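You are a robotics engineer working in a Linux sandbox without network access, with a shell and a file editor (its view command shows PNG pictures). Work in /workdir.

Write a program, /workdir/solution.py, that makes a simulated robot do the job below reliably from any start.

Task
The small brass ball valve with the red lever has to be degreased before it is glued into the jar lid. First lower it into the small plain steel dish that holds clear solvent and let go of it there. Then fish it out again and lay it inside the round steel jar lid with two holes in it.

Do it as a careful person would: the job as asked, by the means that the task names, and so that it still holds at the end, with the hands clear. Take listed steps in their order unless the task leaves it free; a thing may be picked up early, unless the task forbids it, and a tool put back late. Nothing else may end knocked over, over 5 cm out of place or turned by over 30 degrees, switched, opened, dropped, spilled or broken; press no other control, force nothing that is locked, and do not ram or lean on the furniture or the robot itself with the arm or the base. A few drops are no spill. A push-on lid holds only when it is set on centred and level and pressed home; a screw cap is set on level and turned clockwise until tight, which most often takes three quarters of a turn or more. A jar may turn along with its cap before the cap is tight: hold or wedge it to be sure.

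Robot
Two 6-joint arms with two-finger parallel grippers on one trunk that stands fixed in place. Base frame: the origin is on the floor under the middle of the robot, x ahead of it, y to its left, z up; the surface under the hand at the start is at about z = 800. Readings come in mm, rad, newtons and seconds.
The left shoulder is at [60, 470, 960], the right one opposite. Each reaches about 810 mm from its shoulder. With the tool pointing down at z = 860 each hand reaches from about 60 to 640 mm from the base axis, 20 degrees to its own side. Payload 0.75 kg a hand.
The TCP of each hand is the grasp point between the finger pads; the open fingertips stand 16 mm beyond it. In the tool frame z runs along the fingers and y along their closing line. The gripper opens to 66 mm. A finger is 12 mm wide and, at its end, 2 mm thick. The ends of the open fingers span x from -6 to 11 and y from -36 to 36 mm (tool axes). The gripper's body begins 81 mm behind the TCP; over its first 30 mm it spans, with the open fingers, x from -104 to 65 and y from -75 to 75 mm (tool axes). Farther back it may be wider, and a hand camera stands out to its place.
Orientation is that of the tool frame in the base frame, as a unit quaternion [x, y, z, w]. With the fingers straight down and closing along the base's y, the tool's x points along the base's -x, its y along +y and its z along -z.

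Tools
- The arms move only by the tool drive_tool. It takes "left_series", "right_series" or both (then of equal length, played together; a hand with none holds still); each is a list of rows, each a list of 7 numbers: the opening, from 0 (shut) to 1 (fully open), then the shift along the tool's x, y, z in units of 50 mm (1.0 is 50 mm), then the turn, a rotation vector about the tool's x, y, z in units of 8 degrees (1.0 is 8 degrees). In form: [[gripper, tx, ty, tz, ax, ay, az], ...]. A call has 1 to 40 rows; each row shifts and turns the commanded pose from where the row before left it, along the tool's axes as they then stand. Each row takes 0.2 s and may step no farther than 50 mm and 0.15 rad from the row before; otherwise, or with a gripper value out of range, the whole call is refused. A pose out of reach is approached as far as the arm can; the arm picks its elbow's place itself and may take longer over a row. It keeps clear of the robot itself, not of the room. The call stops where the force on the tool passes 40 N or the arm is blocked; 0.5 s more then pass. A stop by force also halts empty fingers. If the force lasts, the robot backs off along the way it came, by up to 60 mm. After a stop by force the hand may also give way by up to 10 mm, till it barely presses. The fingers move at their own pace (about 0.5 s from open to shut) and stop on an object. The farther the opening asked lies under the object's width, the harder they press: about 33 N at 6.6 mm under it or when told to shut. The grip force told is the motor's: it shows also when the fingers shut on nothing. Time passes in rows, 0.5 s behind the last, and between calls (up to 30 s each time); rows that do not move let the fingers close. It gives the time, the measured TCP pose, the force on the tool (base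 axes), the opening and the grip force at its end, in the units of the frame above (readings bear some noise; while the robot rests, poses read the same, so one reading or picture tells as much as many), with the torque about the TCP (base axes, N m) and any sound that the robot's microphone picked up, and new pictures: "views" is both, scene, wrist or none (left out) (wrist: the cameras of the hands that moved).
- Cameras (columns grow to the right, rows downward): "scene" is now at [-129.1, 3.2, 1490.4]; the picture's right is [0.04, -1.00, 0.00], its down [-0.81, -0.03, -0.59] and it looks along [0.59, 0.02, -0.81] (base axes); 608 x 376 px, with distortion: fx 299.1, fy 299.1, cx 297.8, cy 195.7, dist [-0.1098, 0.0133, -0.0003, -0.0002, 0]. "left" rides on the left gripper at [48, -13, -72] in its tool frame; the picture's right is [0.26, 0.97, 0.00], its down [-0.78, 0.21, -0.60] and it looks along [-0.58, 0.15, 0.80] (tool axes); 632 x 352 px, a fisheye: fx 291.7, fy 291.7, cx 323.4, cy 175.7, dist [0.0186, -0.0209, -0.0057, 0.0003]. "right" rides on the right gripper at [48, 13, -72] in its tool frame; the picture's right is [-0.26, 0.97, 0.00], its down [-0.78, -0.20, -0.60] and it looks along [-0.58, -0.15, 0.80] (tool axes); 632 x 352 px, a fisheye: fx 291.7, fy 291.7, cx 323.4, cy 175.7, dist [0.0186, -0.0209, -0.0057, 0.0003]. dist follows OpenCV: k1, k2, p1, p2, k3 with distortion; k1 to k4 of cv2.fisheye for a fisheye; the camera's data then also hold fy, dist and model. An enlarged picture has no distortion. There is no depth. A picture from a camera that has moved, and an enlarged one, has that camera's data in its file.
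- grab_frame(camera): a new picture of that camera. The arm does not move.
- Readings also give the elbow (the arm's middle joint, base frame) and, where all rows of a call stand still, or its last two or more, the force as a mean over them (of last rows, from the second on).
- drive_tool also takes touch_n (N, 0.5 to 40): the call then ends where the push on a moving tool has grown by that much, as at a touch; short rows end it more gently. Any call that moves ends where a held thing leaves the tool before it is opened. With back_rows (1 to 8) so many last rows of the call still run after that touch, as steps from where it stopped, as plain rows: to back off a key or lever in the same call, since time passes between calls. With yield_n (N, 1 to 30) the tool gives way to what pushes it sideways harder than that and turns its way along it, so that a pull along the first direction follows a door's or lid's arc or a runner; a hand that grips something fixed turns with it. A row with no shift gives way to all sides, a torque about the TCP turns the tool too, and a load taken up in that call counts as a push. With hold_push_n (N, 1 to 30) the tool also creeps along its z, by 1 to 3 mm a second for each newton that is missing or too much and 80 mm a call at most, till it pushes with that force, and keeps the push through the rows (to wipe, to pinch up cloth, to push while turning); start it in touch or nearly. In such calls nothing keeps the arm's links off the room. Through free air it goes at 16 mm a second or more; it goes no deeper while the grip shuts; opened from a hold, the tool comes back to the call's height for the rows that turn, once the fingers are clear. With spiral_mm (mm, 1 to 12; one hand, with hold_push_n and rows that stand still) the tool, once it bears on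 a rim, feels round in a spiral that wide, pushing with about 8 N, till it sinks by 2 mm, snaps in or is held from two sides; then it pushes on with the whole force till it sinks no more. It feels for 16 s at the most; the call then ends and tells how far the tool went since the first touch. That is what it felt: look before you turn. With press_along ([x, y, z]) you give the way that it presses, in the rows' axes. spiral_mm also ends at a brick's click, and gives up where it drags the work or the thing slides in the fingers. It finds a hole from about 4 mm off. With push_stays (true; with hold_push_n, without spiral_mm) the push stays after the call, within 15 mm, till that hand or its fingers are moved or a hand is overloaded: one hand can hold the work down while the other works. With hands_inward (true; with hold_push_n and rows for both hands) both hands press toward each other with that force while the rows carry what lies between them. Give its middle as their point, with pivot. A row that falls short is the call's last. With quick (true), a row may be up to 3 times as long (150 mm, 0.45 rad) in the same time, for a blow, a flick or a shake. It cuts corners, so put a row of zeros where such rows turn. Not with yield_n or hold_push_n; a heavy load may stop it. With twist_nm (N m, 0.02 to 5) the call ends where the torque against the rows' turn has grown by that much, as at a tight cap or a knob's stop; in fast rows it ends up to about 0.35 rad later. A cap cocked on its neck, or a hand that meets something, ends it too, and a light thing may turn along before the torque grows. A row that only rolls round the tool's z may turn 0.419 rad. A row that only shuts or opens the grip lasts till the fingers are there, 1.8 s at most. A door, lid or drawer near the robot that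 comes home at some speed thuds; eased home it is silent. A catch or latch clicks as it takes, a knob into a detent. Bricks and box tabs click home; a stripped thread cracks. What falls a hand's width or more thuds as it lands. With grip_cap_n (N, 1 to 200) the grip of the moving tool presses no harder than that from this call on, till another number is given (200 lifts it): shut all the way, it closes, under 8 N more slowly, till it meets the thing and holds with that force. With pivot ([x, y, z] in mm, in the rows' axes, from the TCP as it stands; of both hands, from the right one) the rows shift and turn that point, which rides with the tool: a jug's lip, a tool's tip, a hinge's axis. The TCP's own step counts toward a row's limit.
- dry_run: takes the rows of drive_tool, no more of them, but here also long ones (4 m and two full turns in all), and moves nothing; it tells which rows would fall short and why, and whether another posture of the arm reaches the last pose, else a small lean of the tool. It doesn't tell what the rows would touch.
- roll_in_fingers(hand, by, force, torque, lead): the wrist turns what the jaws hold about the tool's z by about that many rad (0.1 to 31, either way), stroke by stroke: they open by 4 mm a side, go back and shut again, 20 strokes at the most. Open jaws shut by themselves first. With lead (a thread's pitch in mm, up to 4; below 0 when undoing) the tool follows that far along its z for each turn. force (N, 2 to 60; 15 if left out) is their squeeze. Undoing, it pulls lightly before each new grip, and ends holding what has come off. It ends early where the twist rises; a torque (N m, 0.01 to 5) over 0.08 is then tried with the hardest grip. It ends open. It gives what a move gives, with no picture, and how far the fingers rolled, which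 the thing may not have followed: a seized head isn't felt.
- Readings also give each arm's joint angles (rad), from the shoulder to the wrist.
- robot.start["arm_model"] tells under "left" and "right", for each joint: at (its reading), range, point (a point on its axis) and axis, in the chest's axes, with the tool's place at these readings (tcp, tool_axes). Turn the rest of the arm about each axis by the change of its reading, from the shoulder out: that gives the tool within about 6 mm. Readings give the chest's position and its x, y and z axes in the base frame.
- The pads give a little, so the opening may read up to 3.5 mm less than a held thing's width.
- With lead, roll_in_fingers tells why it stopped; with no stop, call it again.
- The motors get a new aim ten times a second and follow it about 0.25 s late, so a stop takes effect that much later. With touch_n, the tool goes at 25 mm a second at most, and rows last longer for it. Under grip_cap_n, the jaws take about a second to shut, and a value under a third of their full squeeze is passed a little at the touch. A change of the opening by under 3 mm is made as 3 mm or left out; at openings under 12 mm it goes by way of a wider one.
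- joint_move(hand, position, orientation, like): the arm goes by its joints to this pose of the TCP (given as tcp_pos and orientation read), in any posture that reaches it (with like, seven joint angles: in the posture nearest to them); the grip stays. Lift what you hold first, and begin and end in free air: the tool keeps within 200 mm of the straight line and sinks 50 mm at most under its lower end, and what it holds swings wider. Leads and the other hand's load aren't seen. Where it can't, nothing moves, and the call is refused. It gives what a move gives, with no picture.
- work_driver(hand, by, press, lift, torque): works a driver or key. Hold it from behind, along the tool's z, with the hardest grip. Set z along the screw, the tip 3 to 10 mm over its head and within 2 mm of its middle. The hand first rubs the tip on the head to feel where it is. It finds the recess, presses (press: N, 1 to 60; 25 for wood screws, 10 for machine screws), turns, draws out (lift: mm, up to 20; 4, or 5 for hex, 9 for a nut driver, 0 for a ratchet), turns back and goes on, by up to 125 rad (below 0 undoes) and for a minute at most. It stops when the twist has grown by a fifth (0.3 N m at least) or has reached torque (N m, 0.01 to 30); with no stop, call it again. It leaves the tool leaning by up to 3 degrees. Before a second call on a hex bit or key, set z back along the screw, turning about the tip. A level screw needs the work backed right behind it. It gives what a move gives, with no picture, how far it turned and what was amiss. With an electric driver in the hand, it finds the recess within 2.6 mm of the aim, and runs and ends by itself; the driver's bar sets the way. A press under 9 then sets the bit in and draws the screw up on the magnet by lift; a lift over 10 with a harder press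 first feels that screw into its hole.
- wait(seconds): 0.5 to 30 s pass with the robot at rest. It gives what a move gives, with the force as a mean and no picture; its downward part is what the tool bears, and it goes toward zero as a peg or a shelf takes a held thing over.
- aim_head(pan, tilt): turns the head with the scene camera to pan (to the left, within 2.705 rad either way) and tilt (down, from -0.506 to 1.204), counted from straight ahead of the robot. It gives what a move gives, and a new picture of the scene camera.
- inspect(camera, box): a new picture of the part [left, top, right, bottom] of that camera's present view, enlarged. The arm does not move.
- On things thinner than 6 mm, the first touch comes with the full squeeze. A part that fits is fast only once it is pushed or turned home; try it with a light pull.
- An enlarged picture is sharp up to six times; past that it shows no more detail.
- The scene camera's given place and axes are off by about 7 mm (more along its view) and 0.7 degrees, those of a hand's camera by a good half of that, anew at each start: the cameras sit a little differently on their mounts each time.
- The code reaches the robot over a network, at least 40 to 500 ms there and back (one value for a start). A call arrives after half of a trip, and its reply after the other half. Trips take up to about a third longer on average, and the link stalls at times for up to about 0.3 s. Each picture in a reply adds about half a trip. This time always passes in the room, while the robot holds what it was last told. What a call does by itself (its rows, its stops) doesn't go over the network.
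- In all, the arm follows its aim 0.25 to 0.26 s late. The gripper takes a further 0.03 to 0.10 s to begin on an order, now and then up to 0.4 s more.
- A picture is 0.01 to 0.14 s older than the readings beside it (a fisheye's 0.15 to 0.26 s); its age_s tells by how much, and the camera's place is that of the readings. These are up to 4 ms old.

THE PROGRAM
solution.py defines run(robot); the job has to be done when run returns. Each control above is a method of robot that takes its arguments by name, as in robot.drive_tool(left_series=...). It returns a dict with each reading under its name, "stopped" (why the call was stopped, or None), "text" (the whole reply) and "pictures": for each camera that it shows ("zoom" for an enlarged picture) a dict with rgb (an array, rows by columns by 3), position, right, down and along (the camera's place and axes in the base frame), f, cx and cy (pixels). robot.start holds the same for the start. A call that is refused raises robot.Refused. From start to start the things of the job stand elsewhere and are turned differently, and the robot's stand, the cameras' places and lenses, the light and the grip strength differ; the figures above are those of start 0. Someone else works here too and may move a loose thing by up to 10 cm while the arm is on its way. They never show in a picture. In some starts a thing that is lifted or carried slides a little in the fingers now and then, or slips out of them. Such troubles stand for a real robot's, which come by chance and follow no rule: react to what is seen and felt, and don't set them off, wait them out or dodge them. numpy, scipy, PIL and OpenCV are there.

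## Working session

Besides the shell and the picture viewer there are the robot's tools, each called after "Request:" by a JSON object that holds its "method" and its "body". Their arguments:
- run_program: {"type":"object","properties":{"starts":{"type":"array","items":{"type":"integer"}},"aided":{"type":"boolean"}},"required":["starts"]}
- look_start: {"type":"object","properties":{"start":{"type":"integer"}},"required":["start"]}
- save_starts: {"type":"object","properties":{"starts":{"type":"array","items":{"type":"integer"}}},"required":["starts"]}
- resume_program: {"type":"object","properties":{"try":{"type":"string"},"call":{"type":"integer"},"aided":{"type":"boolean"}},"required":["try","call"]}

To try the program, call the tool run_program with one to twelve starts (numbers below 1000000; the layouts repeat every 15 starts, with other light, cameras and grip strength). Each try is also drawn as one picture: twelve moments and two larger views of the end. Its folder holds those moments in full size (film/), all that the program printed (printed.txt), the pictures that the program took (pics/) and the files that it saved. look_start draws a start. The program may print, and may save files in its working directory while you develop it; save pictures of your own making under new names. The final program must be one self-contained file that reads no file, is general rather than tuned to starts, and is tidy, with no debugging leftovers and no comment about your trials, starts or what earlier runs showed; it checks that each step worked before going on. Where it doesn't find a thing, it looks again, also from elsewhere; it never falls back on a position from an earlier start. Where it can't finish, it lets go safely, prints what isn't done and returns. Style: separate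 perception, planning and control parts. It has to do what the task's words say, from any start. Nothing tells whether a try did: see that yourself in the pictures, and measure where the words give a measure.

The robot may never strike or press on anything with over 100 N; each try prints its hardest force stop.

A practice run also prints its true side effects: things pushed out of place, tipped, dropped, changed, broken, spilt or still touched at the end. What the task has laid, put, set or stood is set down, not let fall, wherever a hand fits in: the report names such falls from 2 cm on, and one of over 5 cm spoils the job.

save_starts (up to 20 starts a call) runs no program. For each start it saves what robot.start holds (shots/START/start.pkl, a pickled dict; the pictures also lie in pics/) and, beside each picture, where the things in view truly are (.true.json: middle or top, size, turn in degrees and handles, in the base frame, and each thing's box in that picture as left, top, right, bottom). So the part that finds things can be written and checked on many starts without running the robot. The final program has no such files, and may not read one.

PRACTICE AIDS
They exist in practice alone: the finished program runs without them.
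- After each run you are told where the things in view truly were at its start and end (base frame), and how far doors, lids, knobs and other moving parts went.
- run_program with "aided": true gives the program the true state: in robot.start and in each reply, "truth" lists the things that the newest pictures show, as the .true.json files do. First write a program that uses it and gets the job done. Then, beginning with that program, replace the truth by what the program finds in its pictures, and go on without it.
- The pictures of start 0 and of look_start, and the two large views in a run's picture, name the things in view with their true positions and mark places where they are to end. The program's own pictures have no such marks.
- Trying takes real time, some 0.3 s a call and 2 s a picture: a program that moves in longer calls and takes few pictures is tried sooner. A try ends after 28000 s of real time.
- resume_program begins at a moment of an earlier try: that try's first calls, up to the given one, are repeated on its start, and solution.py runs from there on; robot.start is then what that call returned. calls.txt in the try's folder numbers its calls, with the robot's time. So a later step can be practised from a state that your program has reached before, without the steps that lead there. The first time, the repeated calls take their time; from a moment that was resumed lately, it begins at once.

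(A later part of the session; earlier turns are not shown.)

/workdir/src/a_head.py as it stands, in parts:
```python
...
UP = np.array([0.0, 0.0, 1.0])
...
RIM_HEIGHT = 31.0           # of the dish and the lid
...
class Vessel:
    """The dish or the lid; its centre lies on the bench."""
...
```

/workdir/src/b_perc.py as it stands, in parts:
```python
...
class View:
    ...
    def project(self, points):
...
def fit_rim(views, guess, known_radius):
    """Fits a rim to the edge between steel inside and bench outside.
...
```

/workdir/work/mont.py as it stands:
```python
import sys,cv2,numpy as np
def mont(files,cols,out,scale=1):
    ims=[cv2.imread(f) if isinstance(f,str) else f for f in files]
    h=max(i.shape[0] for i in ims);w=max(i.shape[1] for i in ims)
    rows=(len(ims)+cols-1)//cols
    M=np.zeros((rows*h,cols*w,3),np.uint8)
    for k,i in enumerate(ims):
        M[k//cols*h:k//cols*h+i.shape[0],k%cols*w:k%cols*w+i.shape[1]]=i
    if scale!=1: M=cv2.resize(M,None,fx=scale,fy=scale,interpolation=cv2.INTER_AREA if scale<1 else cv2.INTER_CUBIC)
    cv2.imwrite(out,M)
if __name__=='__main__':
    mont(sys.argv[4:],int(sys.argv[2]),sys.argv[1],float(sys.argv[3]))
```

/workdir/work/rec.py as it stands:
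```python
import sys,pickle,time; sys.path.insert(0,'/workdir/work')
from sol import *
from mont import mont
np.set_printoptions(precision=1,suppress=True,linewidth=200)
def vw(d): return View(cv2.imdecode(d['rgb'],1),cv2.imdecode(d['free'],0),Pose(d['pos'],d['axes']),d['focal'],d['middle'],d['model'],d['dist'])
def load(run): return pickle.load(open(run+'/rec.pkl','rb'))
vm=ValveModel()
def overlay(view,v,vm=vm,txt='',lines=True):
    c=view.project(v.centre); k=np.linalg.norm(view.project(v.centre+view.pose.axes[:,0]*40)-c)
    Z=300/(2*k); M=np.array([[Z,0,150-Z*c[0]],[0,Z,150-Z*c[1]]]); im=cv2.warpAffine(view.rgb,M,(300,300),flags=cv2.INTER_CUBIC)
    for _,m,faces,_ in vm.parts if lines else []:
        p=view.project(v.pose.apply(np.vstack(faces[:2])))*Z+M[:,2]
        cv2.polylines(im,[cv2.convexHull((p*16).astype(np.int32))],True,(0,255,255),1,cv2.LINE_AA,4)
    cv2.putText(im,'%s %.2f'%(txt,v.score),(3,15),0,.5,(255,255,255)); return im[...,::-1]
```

Request:
{"method": "run_program", "body": {"starts": [2,0,1]}}

```text
start 2: the program ran to its end; ended at 149 s after 76 calls; force stops 0; side effects: none; picture: runs/010_start2/film.png
truly, at the start (base frame, mm): 
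truly, at the end (base frame, mm): brass ball valve middle [314.0, -43.0, 810.0], turned -90.0 degrees; steel solvent dish middle [408.0, 219.0, 816.0], turned -109.0 degrees; steel jar lid middle [320.0, -46.0, 815.0], turned -8.0 degrees; brass lock nut middle [446.0, 610.0, 803.0], turned -50.0 degrees; sandpaper scrap middle [479.0, 578.0, 801.0], its own corners [[437.0, 575.0, 800.0], [471.0, 537.0, 805.0], [520.0, 581.0, 802.0], [485.0, 620.0, 802.0]], 100% lying open; blue shop towel middle [605.0, -411.0, 811.0], its own corners [[544.0, -352.0, 803.0], [540.0, -363.0, 808.0], [524.0, -373.0, 810.0], [544.0, -352.0, 818.0]], 29% lying open; hand brush middle [547.0, -743.0, 818.0], turned -86.0 degrees
truly, parts that move: red valve lever turns from 90 (shut) to 0 (open) degrees: 24.1 at the start, 24.1 to 24.1 on the way, 24.1 at the end
Done: the valve has been in the solvent and lies in the lid.

start 0: the program ran to its end; ended at 159 s after 75 calls; force stops 0; side effects: none; picture: runs/010_start0/film.png
truly, at the start (base frame, mm): 
truly, at the end (base frame, mm): brass ball valve middle [326.0, 8.0, 810.0], turned -93.0 degrees; steel solvent dish middle [462.0, 304.0, 816.0], turned -178.0 degrees; steel jar lid middle [332.0, 4.0, 815.0], turned -90.0 degrees; brass lock nut middle [496.0, 560.0, 803.0], turned -50.0 degrees; sandpaper scrap middle [529.0, 528.0, 801.0], its own corners [[487.0, 525.0, 800.0], [521.0, 487.0, 805.0], [570.0, 531.0, 802.0], [535.0, 570.0, 802.0]], 100% lying open
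truly, parts that move: red valve lever turns from 90 (shut) to 0 (open) degrees: 24 at the start, 23.9 to 24 on the way, 23.9 at the end
Done: the valve has been in the solvent and lies in the lid.

start 1: the program ran to its end; ended at 157 s after 83 calls; force stops 0; side effects: none; picture: runs/010_start1/film.png
truly, at the start (base frame, mm): 
truly, at the end (base frame, mm): 
truly, parts that move: red valve lever turns from 90 (shut) to 0 (open) degrees: 24 at the start, 24 to 24.1 on the way, 24.1 at the end
Done: the valve has been in the solvent and lies in the lid.
```

```bash
cd /workdir; cat runs/010_start1/dev.txt | cut -c1-230
```

```text
== survey
  #1 t=3 l 13 tip [ 297.1  521.  1081.7] yaw 0 lean -0 gap 66.0 lag [ 2.8 -1.3  3.3] F [-8. -3. -7.] grip 0.0 
  #2 t=7 r 17 tip [ 299.5 -521.4 1079.1] yaw -0 lean -1 gap 66.0 lag [0.3 1.7 5.9] F [ -4.   1. -11.] grip 0.0 
    vessels {'dish': (array([359.7,  99.1]), 64.5), 'lid': (array([ 307.4, -159.4]), 74.6)}
    find_valve 12 [604.   66.6 808.5] yaw 0 roll 3 score 0.62
  #16 t=22 l 17 tip [411.8 210.2 931.7] yaw -18 lean 6 gap 66.0 lag [ 1.6 -2.4 -1.7] F [-8.  8. -0.] grip 0.0 
    refind 12 125 [359.7  99.1] -> [366.1  99.1] [100. 100.]
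    refind 12 125 [ 307.4 -159.4] -> [ 313.3 -160.5] [100.  90.]
    find_valve 12 [613.3  66.6 808.5] yaw 0 roll 3 score 0.63
    mount [ 40.4 -13.  -66.3]
  #18 t=32 l 5 tip [469.  224.3 901.1] yaw -18 lean 6 gap 66.0 lag [ 3.1 -0.3 -1.1] F [-13.   7.   0.] grip 0.1 
    mount [ 40.1 -13.  -66.4]
    correct [-10.6  -6.4  -2.6] [-0.7  0.5  2.2] tip [458.3 217.8 898.5] yaw -16 lean 5 gap 66.0
== pick
    plan_grasp [616.8  61.5 805.8] yaw -4 lean 43 gap 46.9 w 26.9
  #20 t=35 l 11 tip [551.   68.  877.9] yaw -4 lean 43 gap 46.9 lag [ 0.4 -1.9 -1.9] F [-12.  13.   2.] grip 0.1 
  #21 t=37 l 7 tip [575.   64.1 849.9] yaw -4 lean 43 gap 46.9 lag [ 2.5  0.1 -1.9] F [-14.  13.   3.] grip 0.1 
    correct [-11.1  -2.7  -4.3] [-1.6  0.5  1.8] tip [574.6  67.5 848.2] yaw -4 lean 43 gap 46.9
    find_valve 1 [613.5  67.1 808.5] yaw 0 roll 6 score 0.61
    plan_grasp [617.   61.7 805.8] yaw -8 lean 43 gap 47.0 w 27.0
  #22 t=44 l 7 tip [600.7  63.7 822.3] yaw -8 lean 43 gap 46.9 lag [ 2.2 -0.  -1.3] F [-15.  14.   4.] grip 0.0 
    correct [-11.4  -2.8  -3.9] [-1.6  0.5  1.7] tip [600.4  63.6 822.7] yaw -8 lean 43 gap 46.9
    find_valve 1 [613.6  67.1 808.5] yaw 0 roll 6 score 0.59
    plan_grasp [617.1  61.8 805.8] yaw -8 lean 43 gap 47.0 w 27.0
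  #23 t=51 l 7 tip [617.2  59.8 807.1] yaw -8 lean 43 gap 46.9 lag [ 1.1  1.9 -1.6] F [-20.  17.   3.] grip 0.1 
  #24 t=52 l 2 tip [617.3  59.8 806.9] yaw -8 lean 43 gap 46.9 lag [ 1.   1.9 -2.7] F [-14.  12.   4.] grip 0.1 
    correct [-11.4  -3.   -3.7] [-1.6  0.4  1.8] tip [617.4  59.6 807. ] yaw -8 lean 43 gap 46.9
    find_valve 1 [614.4  67.  808.5] yaw 0 roll 6 score 0.56
  #26 t=60 l 7 tip [618.9  59.9 806.8] yaw -8 lean 43 gap 25.5 lag [-0.5  1.7 -2.4] F [ 2. -1.  3.] grip 32.8 
  #27 t=61 l 4 tip [618.4  60.1 806.8] yaw -8 lean 43 gap 25.3 lag [ 2.4 -0.7 14.8] F [-7.  7. -3.] grip 32.5 
  #28 t=62 l 4 tip [619.5  60.1 810. ] yaw -8 lean 43 gap 25.3 lag [ 3.6 -2.6 28.9] F [ 23. -21.  -8.] grip 33.3 
  #29 t=64 l 4 tip [621.3  59.  824.8] yaw -8 lean 44 gap 25.3 lag [ 3.7 -3.2 31.6] F [ 0.  1. -8.] grip 32.5 
  #30 t=65 l 5 tip [598.6  61.6 853.2] yaw -8 lean 45 gap 25.3 lag [ 2.1 -1.5 26.5] F [ 20. -20.  -6.] grip 32.4 
== set_down dish
    plan_release [365.  100.3 811.2] yaw -8 lean 37 gap 43.0
  #31 t=69 l 17 tip [318.  107.5 867. ] yaw -8 lean 37 gap 25.3 lag [-1.4 -0.2  9. ] F [  6. -12.  -6.] grip 32.4 
  #32 t=71 l 6 tip [333.1 106.1 854.4] yaw -8 lean 37 gap 25.3 lag [ 1.5 -1.5 -2.4] F [-6.  9.  3.] grip 32.5 
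    correct [-7.1 -2.9 -4.1] [-1.2  0.3  2.2] tip [337.3 106.4 854.1] yaw -7 lean 37 gap 25.3
    refind 1 125 [366.1  99.1] -> [365.8  98.9] [53. 75.]
    plan_release [364.7 100.1 811.2] yaw -8 lean 37 gap 43.0
  #33 t=74 l 7 tip [355.8 102.9 823.3] yaw -8 lean 37 gap 25.3 lag [ 1.6 -1.6 -2.3] F [-6.  9.  5.] grip 32.5 
    correct [-7.5 -3.  -3.6] [-1.1  0.4  2.1] tip [355.5 102.8 823.7] yaw -8 lean 37 gap 25.3
    refind 1 125 [365.8  98.9] -> [365.7  99. ] [43. 73.]
    plan_release [364.6 100.2 811.2] yaw -8 lean 37 gap 43.0
  #34 t=76 l 5 tip [364.6 100.2 812.6] yaw -8 lean 37 gap 25.3 lag [ 0.9 -1.4 -2.7] F [-6. 10.  4.] grip 32.4 
  #35 t=77 l 2 tip [365.  100.1 812. ] yaw -8 lean 37 gap 25.3 lag [ 0.5 -1.3 -3.5] F [-6.  8.  5.] grip 32.7 
  #36 t=79 l 5 tip [365.2  99.8 812.3] yaw -8 lean 37 gap 43.5 lag [ 0.3 -1.  -3.8] F [ 1. -1.  1.] grip 0.0 
  #37 t=80 l 4 tip [365.6  97.8 812.8] yaw -8 lean 37 gap 43.5 lag [ 1.4 -2.   7.4] F [ 1. -7. -5.] grip 0.0 
  #38 t=82 l 4 tip [366.1  96.1 819.5] yaw -8 lean 38 gap 43.5 lag [ 2.3 -3.1 12.5] F [ 2. -4. -7.] grip 0.0 
  #39 t=83 l 5 tip [348.6  97.7 851.5] yaw -8 lean 38 gap 43.5 lag [-2.6 -0.2  9. ] F [  7. -11.  -6.] grip 0.1 
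    correct [-7.4 -2.9 -4.1] [-1.1  0.4  2.1] tip [348.7  97.7 851. ] yaw -8 lean 38 gap 43.5
    refind 1 125 [365.7  99. ] -> [369.   99.9] [55. 65.]
    find_valve 1 [361.9 104.5 811.5] yaw -4 roll 12 score 0.66
== pick
    plan_grasp [363.9  99.3 806.6] yaw -4 lean 15 gap 47.1 w 27.1
  #42 t=96 l 7 tip [344.3 100.5 878.7] yaw -4 lean 15 gap 47.5 lag [ 1.  -0.2 -2.6] F [-9. 12. -1.] grip 0.0 
  #43 t=97 l 6 tip [352.   97.  854.3] yaw -4 lean 15 gap 47.5 lag [ 0.8  2.9 -6.2] F [-1.  2.  4.] grip 0.1 
    correct [-8.9 -3.8 -3.1] [-0.6  0.4  2.3] tip [350.5  96.2 855.2] yaw -4 lean 15 gap 47.5
    refind 1 125 [369.   99.9] -> [366.9  99.6] [ 48. 100.]
    find_valve 1 [361.1 104.2 811.5] yaw -4 roll 10 score 0.67
    plan_grasp [363.1  99.  806.6] yaw -4 lean 15 gap 47.1 w 27.1
  #44 t=101 l 6 tip [360.2  96.6 826.7] yaw -4 lean 15 gap 47.5 lag [-0.9  2.7 -5.7] F [ 1. -3.  5.] grip 0.1 
    correct [-8.8 -4.  -2.5] [-0.6  0.3  2.3] tip [360.2  96.3 827.4] yaw -4 lean 15 gap 47.5
    refind 1 125 [366.9  99.6] -> [367.5 100.3] [45. 94.]
    find_valve 1 [361.3 104.2 811.5] yaw -4 roll 7 score 0.64
    plan_grasp [363.3  99.  806.6] yaw -4 lean 15 gap 47.1 w 27.1
  #45 t=108 l 7 tip [362.7  98.6 808.2] yaw -4 lean 15 gap 47.5 lag [-0.5  3.  -6.3] F [ 1. -3.  5.] grip 0.1 
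  #46 t=109 l 2 tip [362.8  98.9 805.9] yaw -4 lean 15 gap 47.5 lag [-0.6  2.7 -5.7] F [-0.  0.  5.] grip 0.1 
    LOCATE FAILED
    LOCATE FAILED
    refind 1 125 [367.5 100.3] -> [368.5 100.8] [41. 86.]
    find_valve 1 [361.1 103.9 811.5] yaw -4 roll 7 score 0.59
  #48 t=116 l 7 tip [363.8  99.8 804.9] yaw -3 lean 15 gap 25.3 lag [-1.6  1.8 -4.7] F [-1.  0.  5.] grip 33.1 
  #49 t=117 l 4 tip [363.7  99.9 804.9] yaw -4 lean 15 gap 25.3 lag [ 0.5 -1.1  7.2] F [-1.  3. -5.] grip 33.5 
  #50 t=118 l 4 tip [364.6  98.6 810.7] yaw -3 lean 16 gap 25.3 lag [ 1.5 -2.4 13.5] F [  7. -10.  -7.] grip 33.1 
  #51 t=120 l 5 tip [356.4  99.8 848.1] yaw -3 lean 16 gap 25.3 lag [-1.6 -1.5 13.4] F [  8. -10.  -7.] grip 33.0 
== set_down lid
    plan_release [ 309.6 -160.3  808.7] yaw -54 lean 31 gap 43.1
  #53 t=126 l 14 tip [ 288.4 -125.5  876.4] yaw -53 lean 31 gap 25.3 lag [-2.6 -2.1 -0.4] F [-8. 22. -1.] grip 32.8 
  #54 t=128 l 6 tip [ 293.7 -138.5  851.8] yaw -53 lean 31 gap 25.3 lag [ 0.6 -0.7  0.2] F [-7. 20.  1.] grip 32.7 
    correct [-5.7  0.4 -4. ] [-0.6  1.2  2. ] tip [ 296.5 -134.1  850.1] yaw -54 lean 30 gap 25.3
    refind 1 125 [ 313.3 -160.5] -> None None
== search_vessel lid
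    refind 4 125 [ 313.3 -160.5] -> [ 313.1 -160.5] [100.  68.]
    plan_release [ 310.  -160.5  808.7] yaw -64 lean 31 gap 43.1
  #59 t=131 l 5 tip [ 297.8 -137.2  846.5] yaw -64 lean 30 gap 25.3 lag [0.7 0.1 5.4] F [ 0.  1. -1.] grip 32.4 
    correct [-5.6  0.3 -3.4] [-0.6  1.3  2. ] tip [ 297.9 -137.3  847.1] yaw -64 lean 30 gap 25.3
    refind 1 125 [ 313.1 -160.5] -> [ 314.3 -160.6] [47. 62.]
    plan_release [ 311.2 -160.6  808.7] yaw -64 lean 31 gap 43.1
  #60 t=134 l 7 tip [ 307.8 -153.4  821.1] yaw -64 lean 31 gap 25.3 lag [ 0.1 -0.6 -0.1] F [-9. 23.  0.] grip 32.5 
    LOCATE FAILED
    LOCATE FAILED
    refind 1 125 [ 314.3 -160.6] -> [ 309.5 -159.9] [35. 69.]
    plan_release [ 305.8 -159.7  808.7] yaw -54 lean 31 gap 43.1
  #61 t=136 l 5 tip [ 307.8 -158.1  810. ] yaw -53 lean 31 gap 25.3 lag [-2.3 -1.5 -0.5] F [-8. 26.  2.] grip 33.1 
  #62 t=137 l 2 tip [ 307.9 -157.8  808.6] yaw -53 lean 31 gap 25.3 lag [-2.4 -1.7 -0.4] F [-7. 22.  2.] grip 33.0 
  #63 t=139 l 5 tip [ 308.  -159.   810.1] yaw -53 lean 31 gap 43.4 lag [-2.4 -0.5 -1.9] F [-3. 12.  2.] grip 0.0 
  #64 t=140 l 4 tip [ 307.8 -159.8  810.1] yaw -53 lean 31 gap 43.4 lag [-1.1 -2.8 14.9] F [  4. -11.  -2.] grip 0.0 
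  #65 t=142 l 4 tip [ 308.5 -159.9  813.9] yaw -53 lean 31 gap 43.4 lag [-1.  -5.3 28. ] F [  5. -12.  -7.] grip 0.1 
  #66 t=143 l 4 tip [ 309.1 -163.7  832.1] yaw -53 lean 33 gap 43.4 lag [-0.6 -4.1 26.9] F [  8. -23.  -5.] grip 0.0 
  #67 t=144 l 3 tip [ 304.3 -156.1  850. ] yaw -54 lean 33 gap 43.4 lag [-2.3 -2.6 24.9] F [ 11. -28.  -3.] grip 0.1 
    correct [-5.8  0.4 -4.2] [-0.8  1.3  2. ] tip [ 304.1 -156.   849.3] yaw -54 lean 33 gap 43.4
    refind 1 125 [ 309.5 -159.9] -> [ 313.2 -160.6] [50. 93.]
    find_valve 1 [ 309.4 -154.5  810. ] yaw -56 roll 3 score 0.71
== search_valve
  #69 t=148 l 4 tip [ 304.1 -157.8  866.1] yaw -53 lean 34 gap 43.4 lag [-1.7 -2.4 25. ] F [  9. -26.  -3.] grip 0.0 
  #70 t=149 l 4 tip [ 294.8 -145.   891.8] yaw -54 lean 35 gap 43.4 lag [-2.3 -0.5 23.3] F [  9. -25.  -3.] grip 0.0 
  #71 t=155 l 26 tip [ 298.4  518.7 1082.9] yaw 0 lean 0 gap 43.4 lag [1.8 1.  2.1] F [-9. -4. -9.] grip 0.1 
    refind 12 125 [368.5 100.8] -> [366.7  94.5] [100. 100.]
    refind 12 125 [ 313.2 -160.6] -> [ 313.2 -160.4] [100.  90.]
    find_valve 12 [ 309.2 -154.2  810. ] yaw -57 roll 3 score 0.62
== withdraw
```

View /workdir/runs/010_start1/film.png

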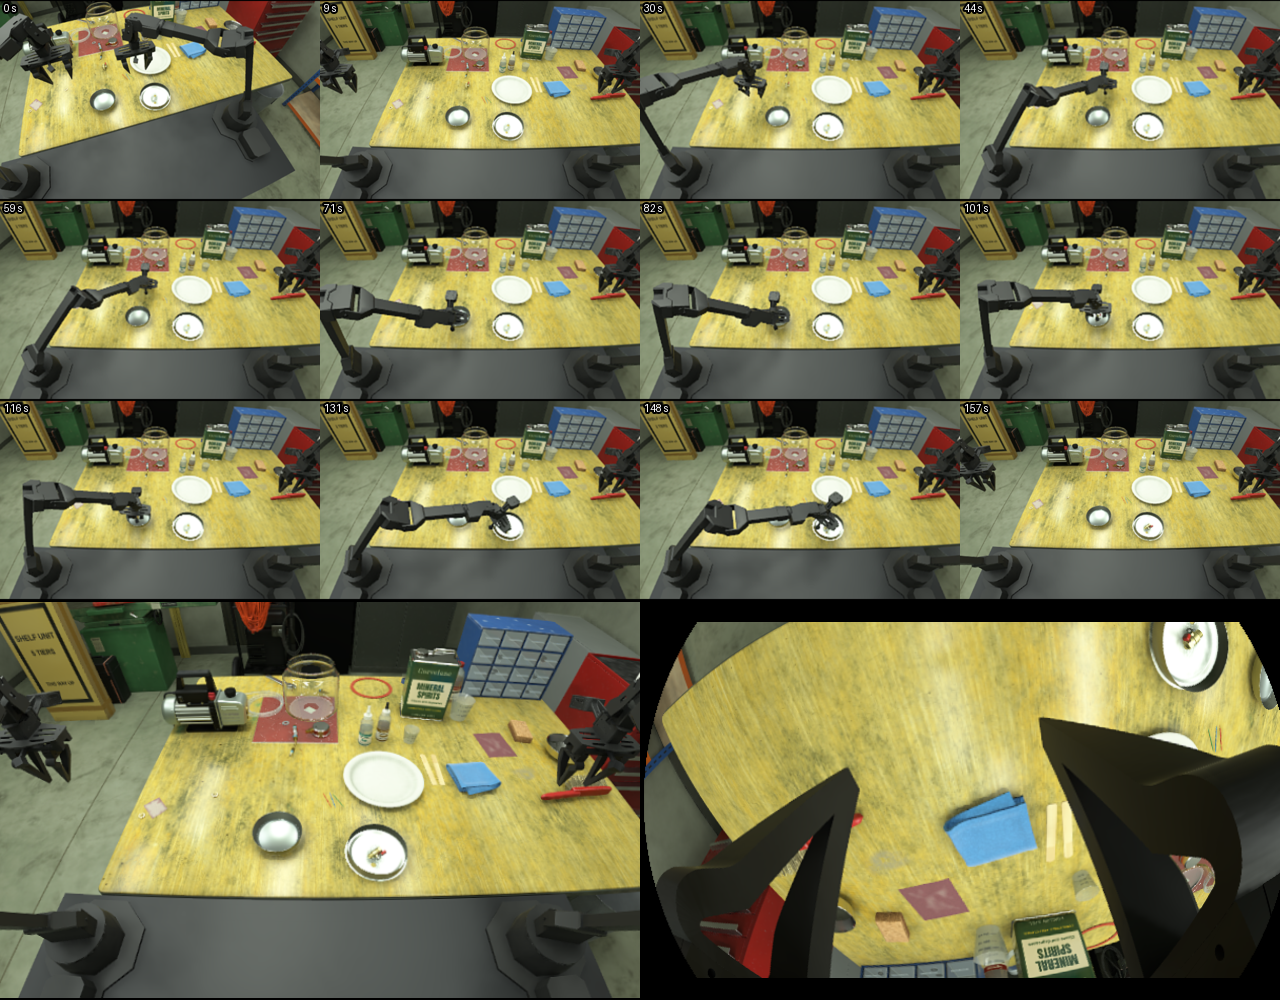

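Request:
{"method": "run_program", "body": {"starts": [3,4,5,6,7,8,9,10,11,12,13,14]}}

```text
start 3: the program ran to its end; ended at 149 s after 80 calls; force stops 0; side effects: none; picture: runs/011_start3/film.png
truly, at the start (base frame, mm): 
truly, at the end (base frame, mm): 
truly, parts that move: red valve lever turns from 90 (shut) to 0 (open) degrees: 24.1 at the start, 24.1 to 24.1 on the way, 24.1 at the end
Done: the valve has been in the solvent and lies in the lid.

start 4: the program ran to its end; ended at 161 s after 79 calls; force stops 0; side effects: none; picture: runs/011_start4/film.png
truly, at the start (base frame, mm): 
truly, at the end (base frame, mm): brass ball valve middle [339.0, -124.0, 810.0], turned -151.0 degrees; steel solvent dish middle [400.0, 224.0, 816.0], turned 90.0 degrees; steel jar lid middle [343.0, -130.0, 815.0], turned 14.0 degrees; brass lock nut middle [446.0, 560.0, 803.0], turned -50.0 degrees; sandpaper scrap middle [479.0, 528.0, 801.0], its own corners [[437.0, 525.0, 800.0], [471.0, 487.0, 805.0], [520.0, 531.0, 802.0], [485.0, 570.0, 802.0]], 100% lying open; blue shop towel middle [605.0, -461.0, 811.0], its own corners [[544.0, -402.0, 803.0], [540.0, -413.0, 808.0], [524.0, -423.0, 810.0], [544.0, -402.0, 818.0]], 29% lying open
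truly, parts that move: red valve lever turns from 90 (shut) to 0 (open) degrees: 23.9 at the start, 23.9 to 23.9 on the way, 23.9 at the end
Done: the valve has been in the solvent and lies in the lid.

start 5: the program ran to its end; ended at 176 s after 83 calls; force stops 0; side effects: none; picture: runs/011_start5/film.png
truly, at the start (base frame, mm): 
truly, at the end (base frame, mm): 
truly, parts that move: red valve lever turns from 90 (shut) to 0 (open) degrees: 24 at the start, 24 to 24.1 on the way, 24.1 at the end
Done: the valve has been in the solvent and lies in the lid.

start 6: the program ran to its end; ended at 203 s after 89 calls; force stops 0; side effects: none; picture: runs/011_start6/film.png
truly, at the start (base frame, mm): 
truly, at the end (base frame, mm): 
truly, parts that move: red valve lever turns from 90 (shut) to 0 (open) degrees: 24.2 at the start, 24.2 to 24.4 on the way, 24.4 at the end
Done: the valve has been in the solvent and lies in the lid.

start 7: the program ran to its end; ended at 172 s after 97 calls; force stops 0; side effects: none; picture: runs/011_start7/film.png
truly, at the start (base frame, mm): 
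truly, at the end (base frame, mm): brass ball valve middle [327.0, -179.0, 810.0], turned -157.0 degrees; steel solvent dish middle [330.0, 142.0, 816.0], turned -85.0 degrees; steel jar lid middle [329.0, -179.0, 815.0], turned -3.0 degrees; brass lock nut middle [446.0, 510.0, 803.0], turned -50.0 degrees; sandpaper scrap middle [479.0, 478.0, 801.0], its own corners [[437.0, 475.0, 800.0], [471.0, 437.0, 805.0], [520.0, 481.0, 802.0], [485.0, 520.0, 802.0]], 100% lying open; blue shop towel middle [605.0, -511.0, 811.0], its own corners [[544.0, -452.0, 803.0], [540.0, -463.0, 808.0], [524.0, -473.0, 810.0], [544.0, -452.0, 818.0]], 29% lying open; red valve lever middle [319.0, -195.0, 813.0], turned to 23.8 degrees (shut 90.0, open 0.0)
truly, parts that move: red valve lever turns from 90 (shut) to 0 (open) degrees: 23.8 at the start, 23.8 to 23.8 on the way, 23.8 at the end
Done: the valve has been in the solvent and lies in the lid.

start 8: the program ran to its end; ended at 163 s after 76 calls; force stops 0; side effects: none; picture: runs/011_start8/film.png
truly, at the start (base frame, mm): 
truly, at the end (base frame, mm): 
truly, parts that move: red valve lever turns from 90 (shut) to 0 (open) degrees: 24.1 at the start, 24.1 to 24.1 on the way, 24.1 at the end
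Done: the valve has been in the solvent and lies in the lid.

start 9: the program ran to its end; ended at 134 s after 76 calls; force stops 0; side effects: none; picture: runs/011_start9/film.png
truly, at the start (base frame, mm): 
truly, at the end (base frame, mm): 
truly, parts that move: red valve lever turns from 90 (shut) to 0 (open) degrees: 23.8 at the start, 23.8 to 23.8 on the way, 23.8 at the end
Done: the valve has been in the solvent and lies in the lid.

start 10: the program ran to its end; ended at 166 s after 83 calls; force stops 0; side effects: none; picture: runs/011_start10/film.png
truly, at the start (base frame, mm): 
truly, at the end (base frame, mm): brass ball valve middle [296.0, 57.0, 810.0], turned -89.0 degrees; steel solvent dish middle [421.0, 256.0, 816.0], turned 82.0 degrees; steel jar lid middle [301.0, 56.0, 815.0], turned 5.0 degrees; brass lock nut middle [446.0, 610.0, 803.0], turned -50.0 degrees; sandpaper scrap middle [479.0, 578.0, 801.0], its own corners [[437.0, 575.0, 800.0], [471.0, 537.0, 805.0], [520.0, 581.0, 802.0], [485.0, 620.0, 802.0]], 100% lying open; blue shop towel middle [605.0, -411.0, 811.0], its own corners [[544.0, -352.0, 803.0], [540.0, -363.0, 808.0], [524.0, -373.0, 810.0], [544.0, -352.0, 818.0]], 29% lying open; hand brush middle [547.0, -743.0, 818.0], turned -86.0 degrees
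Done: the valve has been in the solvent and lies in the lid.

start 11: the program ran to its end; ended at 166 s after 78 calls; force stops 0; side effects: none; picture: runs/011_start11/film.png
truly, at the start (base frame, mm): 
truly, at the end (base frame, mm): 
truly, parts that move: red valve lever turns from 90 (shut) to 0 (open) degrees: 24.1 at the start, 24.1 to 24.1 on the way, 24.1 at the end
Done: the valve has been in the solvent and lies in the lid.

start 12: the program ran to its end; ended at 171 s after 73 calls; force stops 0; side effects: none; picture: runs/011_start12/film.png
truly, at the start (base frame, mm): 
truly, at the end (base frame, mm): 
truly, parts that move: red valve lever turns from 90 (shut) to 0 (open) degrees: 23.9 at the start, 23.9 to 23.9 on the way, 23.9 at the end
Done: the valve has been in the solvent and lies in the lid.

start 13: the program ran to its end; ended at 156 s after 75 calls; force stops 0; side effects: none; picture: runs/011_start13/film.png
truly, at the start (base frame, mm): 
truly, at the end (base frame, mm): brass ball valve middle [293.0, -12.0, 810.0], turned -94.0 degrees; steel solvent dish middle [388.0, 202.0, 816.0], turned 59.0 degrees; steel jar lid middle [298.0, -15.0, 815.0], turned 12.0 degrees; brass lock nut middle [446.0, 510.0, 803.0], turned -50.0 degrees; sandpaper scrap middle [479.0, 478.0, 801.0], its own corners [[437.0, 475.0, 800.0], [471.0, 437.0, 805.0], [520.0, 481.0, 802.0], [485.0, 520.0, 802.0]], 100% lying open; blue shop towel middle [605.0, -511.0, 811.0], its own corners [[544.0, -452.0, 803.0], [540.0, -463.0, 808.0], [524.0, -473.0, 810.0], [544.0, -452.0, 818.0]], 29% lying open
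Done: the valve has been in the solvent and lies in the lid.

start 14: the program ran to its end; ended at 44 s after 28 calls; force stops 0; side effects: none; picture: runs/011_start14/film.png
truly, at the start (base frame, mm): 
truly, at the end (base frame, mm): 
Not done: find the valve, the dish and the lid; lower the valve into the solvent; lay it in the lid (the hand camera could not be calibrated).
```

```bash
cd /workdir; cat > work/summ.py <<'E'
import sys,re,numpy as np
for run in sys.argv[1:]:
    L=open(run+'/dev.txt').read().split('\n')
    mounts=[l.split('mount')[1].strip() for l in L if 'mount' in l]
    sc=[float(l.split('score')[1]) for l in L if 'score' in l]
    F=[np.linalg.norm(np.array(re.search(r' F \[(.*?)\]',l).group(1).split(),float)) for l in L if ' F [' in l]
    ref=[l for l in L if 'refind 12' in l]
    seq=' '.join(l[3:].replace('search_','S').replace('set_down ','>') for l in L if l.startswith('=='))
    g=[l for l in L if 'plan_grasp' in l]; rl=[l for l in L if 'plan_release' in l]
    ln=lambda l:re.search(r'yaw (\S+) lean (\S+)',l).groups()
    def xy(l):
        m=re.search(r'-> \[(.*?)\]',l); return np.array(m.group(1).split(),float) if m else np.full(2,np.nan)
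    mv=[round(float(np.linalg.norm(xy(ref[i])-xy(ref[-2+i]))),1) for i in (0,1)] if len(ref)>=4 else None
    print(run[5:],'|',seq,'| mountNone',mounts.count('None'),'of',len(mounts),'minscore',min(sc,default=0),'Vnone',sum('find_valve' in l and 'None' in l for l in L),'Rnone',sum('refind' in l and 'None' in l for l in L),'locfail',sum('LOCATE' in l for l in L)//2,'Fmax %.0f'%max(F),'stops',sum('stopped' in l for l in L),'moved',mv, g and ln(g[0]), rl and (ln(rl[0]),ln(rl[-1])))
E
python3 work/summ.py runs/010_* runs/011_*; cat runs/011_start14/dev.txt | cut -c1-200
```

```text
010_start0 | survey pick >dish pick >lid Svalve withdraw | mountNone 0 of 2 minscore 0.5 Vnone 0 Rnone 0 locfail 0 Fmax 30 stops 0 moved [0.1, 0.0] ('-4', '51') (('-8', '39'), ('-2', '15'))
010_start1 | survey pick >dish pick >lid Svessel lid Svalve withdraw | mountNone 0 of 2 minscore 0.56 Vnone 0 Rnone 1 locfail 2 Fmax 32 stops 0 moved [4.6, 0.1] ('-4', '43') (('-8', '37'), ('-54', '31'))
010_start2 | survey pick >dish pick >lid Svalve withdraw | mountNone 0 of 2 minscore 0.54 Vnone 0 Rnone 0 locfail 0 Fmax 32 stops 0 moved [0.8, 0.1] ('0', '25') (('-2', '25'), ('2', '15'))
011_start10 | survey pick >dish pick >lid Svessel lid Svalve withdraw | mountNone 0 of 2 minscore 0.59 Vnone 0 Rnone 3 locfail 0 Fmax 29 stops 0 moved [0.1, 0.1] ('0', '25') (('-2', '25'), ('2', '15'))
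011_start11 | survey pick >dish pick >lid Svalve withdraw | mountNone 2 of 4 minscore 0.57 Vnone 0 Rnone 0 locfail 0 Fmax 31 stops 0 moved [0.0, 0.1] ('-8', '43') (('-4', '37'), ('-5', '15'))
011_start12 | survey pick >dish pick >lid Svalve withdraw | mountNone 0 of 2 minscore 0.52 Vnone 0 Rnone 0 locfail 1 Fmax 34 stops 0 moved [0.1, 0.2] ('-6', '49') (('-6', '39'), ('-50', '19'))
011_start13 | survey pick >dish pick >lid Svalve withdraw | mountNone 0 of 2 minscore 0.53 Vnone 0 Rnone 1 locfail 0 Fmax 31 stops 0 moved [0.1, 0.3] ('-10', '45') (('-8', '37'), ('-5', '15'))
011_start14 | survey withdraw | mountNone 5 of 6 minscore 0.65 Vnone 0 Rnone 0 locfail 0 Fmax 21 stops 0 moved None [] []
011_start3 | survey pick >dish pick >lid Svalve withdraw | mountNone 2 of 4 minscore 0.57 Vnone 0 Rnone 0 locfail 1 Fmax 33 stops 0 moved [3.8, 0.1] ('-4', '31') (('-4', '33'), ('-2', '15'))
011_start4 | survey pick >dish pick >lid Svalve withdraw | mountNone 0 of 2 minscore 0.54 Vnone 0 Rnone 0 locfail 1 Fmax 33 stops 0 moved [0.1, 0.0] ('-4', '31') (('-4', '31'), ('-60', '25'))
011_start5 | survey pick >dish pick >lid Svalve withdraw | mountNone 2 of 4 minscore 0.57 Vnone 0 Rnone 0 locfail 2 Fmax 33 stops 0 moved [5.1, 0.1] ('-8', '45') (('-4', '39'), ('2', '15'))
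011_start6 | survey pick >dish pick >lid Svessel lid Svalve withdraw | mountNone 2 of 4 minscore 0.55 Vnone 0 Rnone 3 locfail 1 Fmax 31 stops 0 moved [0.2, 0.1] ('-4', '31') (('-4', '31'), ('-40', '15'))
011_start7 | survey pick >dish pick >lid Svessel lid Svalve withdraw | mountNone 0 of 2 minscore 0.57 Vnone 0 Rnone 3 locfail 2 Fmax 34 stops 0 moved [0.1, 10.7] ('-8', '43') (('-8', '37'), ('-66', '37'))
011_start8 | survey pick >dish pick >lid Svalve withdraw | mountNone 1 of 3 minscore 0.61 Vnone 0 Rnone 0 locfail 0 Fmax 34 stops 0 moved [0.1, 0.1] ('0', '23') (('-2', '23'), ('-60', '15'))
011_start9 | survey pick >dish pick >lid Svalve withdraw | mountNone 0 of 2 minscore 0.53 Vnone 0 Rnone 0 locfail 1 Fmax 36 stops 0 moved [0.0, 0.0] ('-4', '31') (('-4', '31'), ('2', '15'))
== survey
  #1 t=2 l 7 tip [ 301.1  520.4 1083.7] yaw 0 lean -0 gap 66.0 lag [-1.2 -0.7  1.3] F [13.  2.  7.] grip 0.1 
  #2 t=6 r 19 tip [ 298.  -521.4 1080. ] yaw 0 lean -0 gap 66.0 lag [1.9 1.6 5. ] F [ -7.   3. -10.] grip 0.1 
    vessels {'dish': (array([406.7, 348.6]), 67.3), 'lid': (array([301.7, -96.2]), 77.3)}
    find_valve 12 [638.3 179.1 808.5] yaw 0 roll 6 score 0.65
  #16 t=20 l 16 tip [450.7 275.  931.3] yaw -13 lean 5 gap 66.0 lag [ 2.4 -2.7 -1.3] F [-15.   8.  -2.] grip 0.1 
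    refind 12 125 [406.7 348.6] -> [389.2 340. ] [100.  70.]
    refind 12 125 [301.7 -96.2] -> [287.3 -97. ] [100.  68.]
    find_valve 12 [613.5 173.5 808.5] yaw 0 roll 6 score 0.65
    mount [ 40.2  -9.3 -65.4]
  #18 t=28 l 5 tip [506.8 299.5 901.6] yaw -13 lean 5 gap 66.0 lag [ 1.3 -1.3 -1.6] F [-16.   6.  -1.] grip 0.1 
    mount None
  #20 t=31 l 9 tip [378.5 195.9 902.3] yaw -13 lean 5 gap 66.0 lag [-1.8 -1.4  7.7] F [ 13. -11.  -1.] grip 0.0 
    mount None
  #22 t=34 l 12 tip [522.  392.4 922.4] yaw -13 lean 6 gap 66.0 lag [ 1.5 -0.2 -2.4] F [-19.   2.  -4.] grip 0.0 
    mount None
  #24 t=37 l 7 tip [423.4 352.9 895.6] yaw -13 lean 5 gap 66.0 lag [-2.4 -1.   4.4] F [16. -6.  0.] grip 0.0 
    mount None
  #26 t=39 l 10 tip [467.1 184.4 900.9] yaw -13 lean 6 gap 66.0 lag [ 1.  -3.3 -0.9] F [-17.  13.  -2.] grip 0.1 
    mount None
== withdraw
  #28 t=44 l 17 tip [ 299.7  520.6 1079. ] yaw 0 lean -1 gap 66.0 lag [ 0.1 -1.   6. ] F [ -0.  -1. -11.] grip 0.0 
```

```bash
cd /workdir; for s in 14 11 3; do ls runs/011_start$s/pics | grep zoom.png | sed -n 13,18p | tr '\n' ' '; echo; done; F=""; for s in 14; do for f in $(ls runs/011_start$s/pics | grep zoom.png | sed -n 13,18p); do F="$F runs/011_start$s/pics/$f"; done; done; for s in 11 3 5; do for f in $(ls runs/011_start$s/pics | grep zoom.png | sed -n 13,14p); do F="$F runs/011_start$s/pics/$f"; done; done; python3 work/mont.py work/m.png 3 1 $F; grep mount runs/011_start{11,3,5}/dev.txt
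```

```text
019_zoom.png 022_zoom.png 024_zoom.png 027_zoom.png 029_zoom.png 032_zoom.png 
019_zoom.png 022_zoom.png 024_zoom.png 027_zoom.png 085_zoom.png 086_zoom.png 
019_zoom.png 022_zoom.png 024_zoom.png 027_zoom.png 088_zoom.png 089_zoom.png 
runs/011_start11/dev.txt:    mount None
runs/011_start11/dev.txt:    mount [ 43.6 -11.5 -70.1]
runs/011_start11/dev.txt:    mount None
runs/011_start11/dev.txt:    mount [ 43.6 -11.6 -70. ]
runs/011_start3/dev.txt:    mount None
runs/011_start3/dev.txt:    mount [ 45.1 -11.8 -64.7]
runs/011_start3/dev.txt:    mount None
runs/011_start3/dev.txt:    mount [ 45.4 -11.9 -64.7]
runs/011_start5/dev.txt:    mount None
runs/011_start5/dev.txt:    mount [ 37.8 -11.3 -67.3]
runs/011_start5/dev.txt:    mount None
runs/011_start5/dev.txt:    mount [ 37.6 -11.5 -67.3]
```

View /workdir/work/m.png

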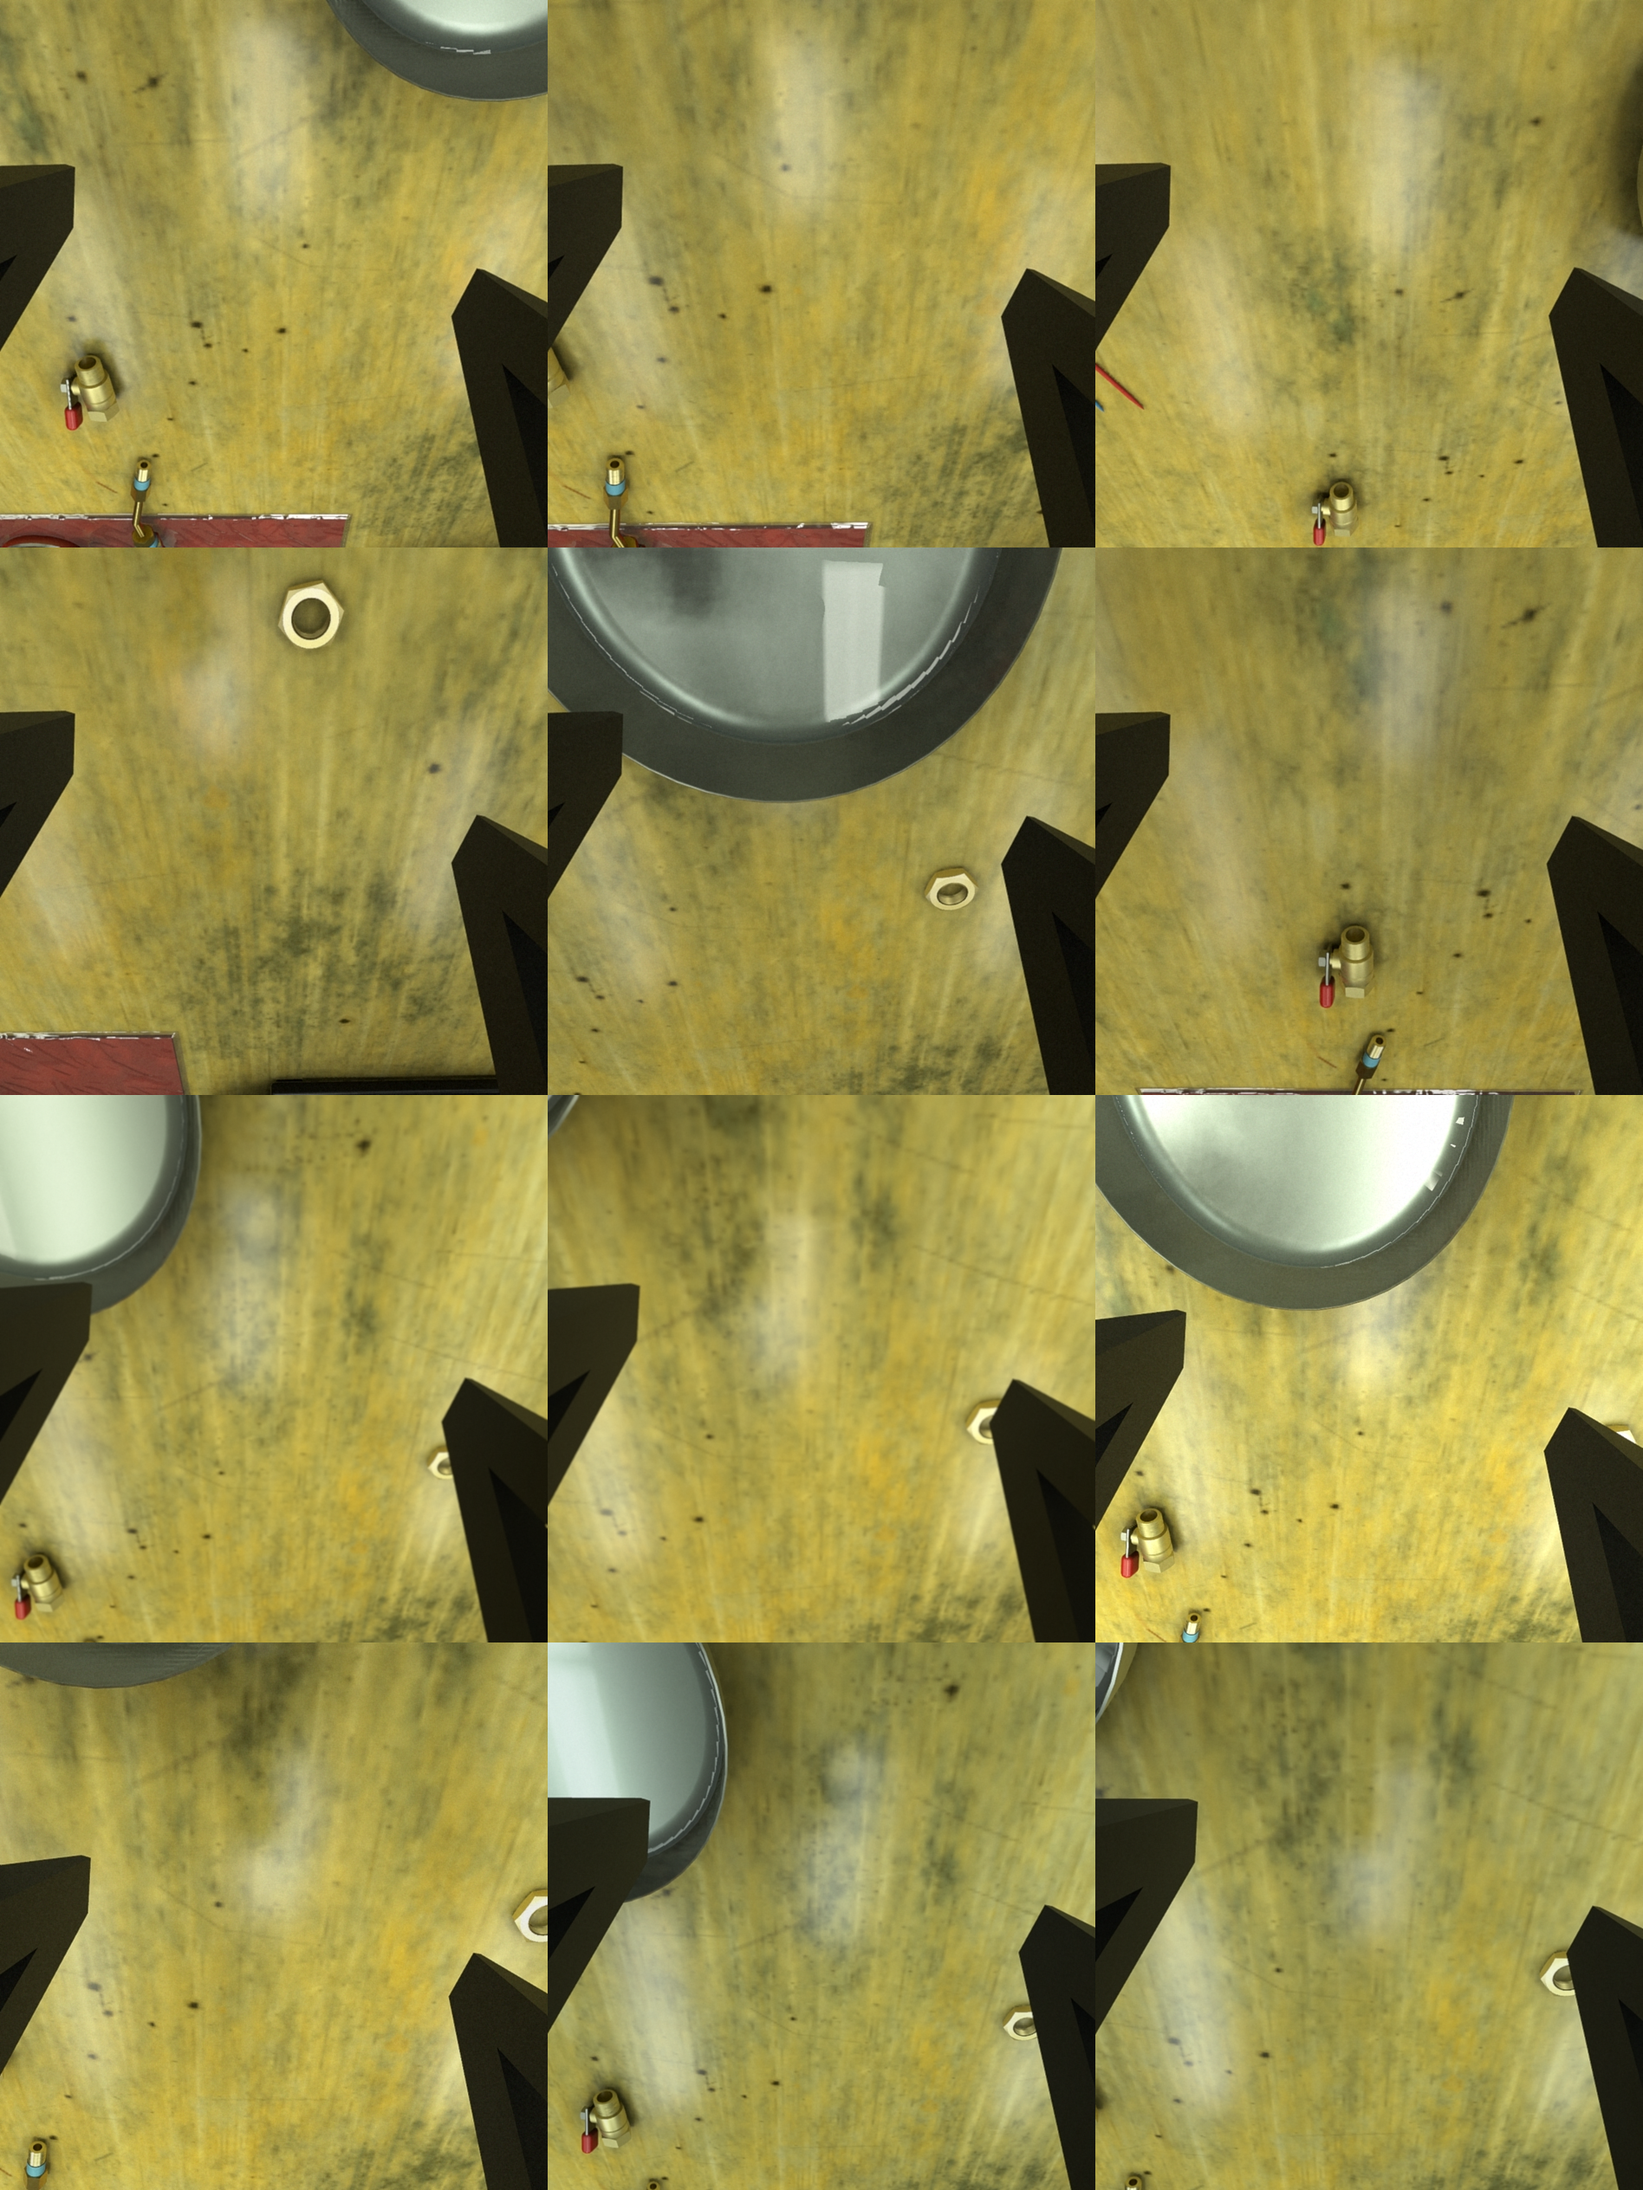

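```bash
cd /workdir; for d in runs/010_* runs/011_*; do echo -n "$(grep 'mount \[' $d/dev.txt | tail -1 | cut -c11-) "; done; echo; cat > work/t3.py <<'E'
from rec import *
import glob
outs=[]
for run in sys.argv[1:]:
  for r in load(run):
    if r['kind']=='vessel' and len(r['views'])==1:
        v=vw(r['views'][0]); last=Vessel(*r['last'])
        f,ins,sup=fit_rim([v],last,True); g,_,sup2=fit_rim([v],last,False)
        if r['res'] is None or sup<0.72:
            im=(v.rgb*(v.free[...,None]*.5+.5)).astype(np.uint8)[...,::-1].copy()
            a=np.linspace(0,6.28,90)
            for ves,col in((last,(255,0,0)),(f,(0,0,255))):
                for p in v.project(ves.centre+UP*RIM_HEIGHT+ves.radius*np.c_[np.cos(a),np.sin(a),0*a]): cv2.circle(im,tuple(map(int,p)),1,col,-1)
            cv2.putText(im,'%s #%d %.2f %.2f R %.1f free %.1f %.2f %s'%(run[9:],r['n'],ins,sup,last.radius,g.radius,sup2,r['res'] is not None),(3,18),0,.55,(255,255,255),2); outs.append(im)
print(len(outs)); mont(outs[:15],3,'work/m.png')
E
python3 work/t3.py runs/010_start1 runs/011_start{10,6,7,13}
```

```text
[ 44.2 -11.3 -67.7] [ 40.1 -13.  -66.4] [ 47.6 -11.1 -73.2] [ 49.1  -9.5 -74.9] [ 43.6 -11.6 -70. ] [ 43.2 -14.3 -73.5] [ 47.9 -15.1 -69.1] [ 40.2  -9.3 -65.4] [ 45.4 -11.9 -64.7] [ 43.4  -9.3 -71.8] [ 37.6 -11.5 -67.3] [ 41.6 -10.7 -72.5] [ 43.1 -10.9 -71. ] [ 47.4 -10.5 -76.8] [ 46.8 -17.  -74.3] 
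17
```

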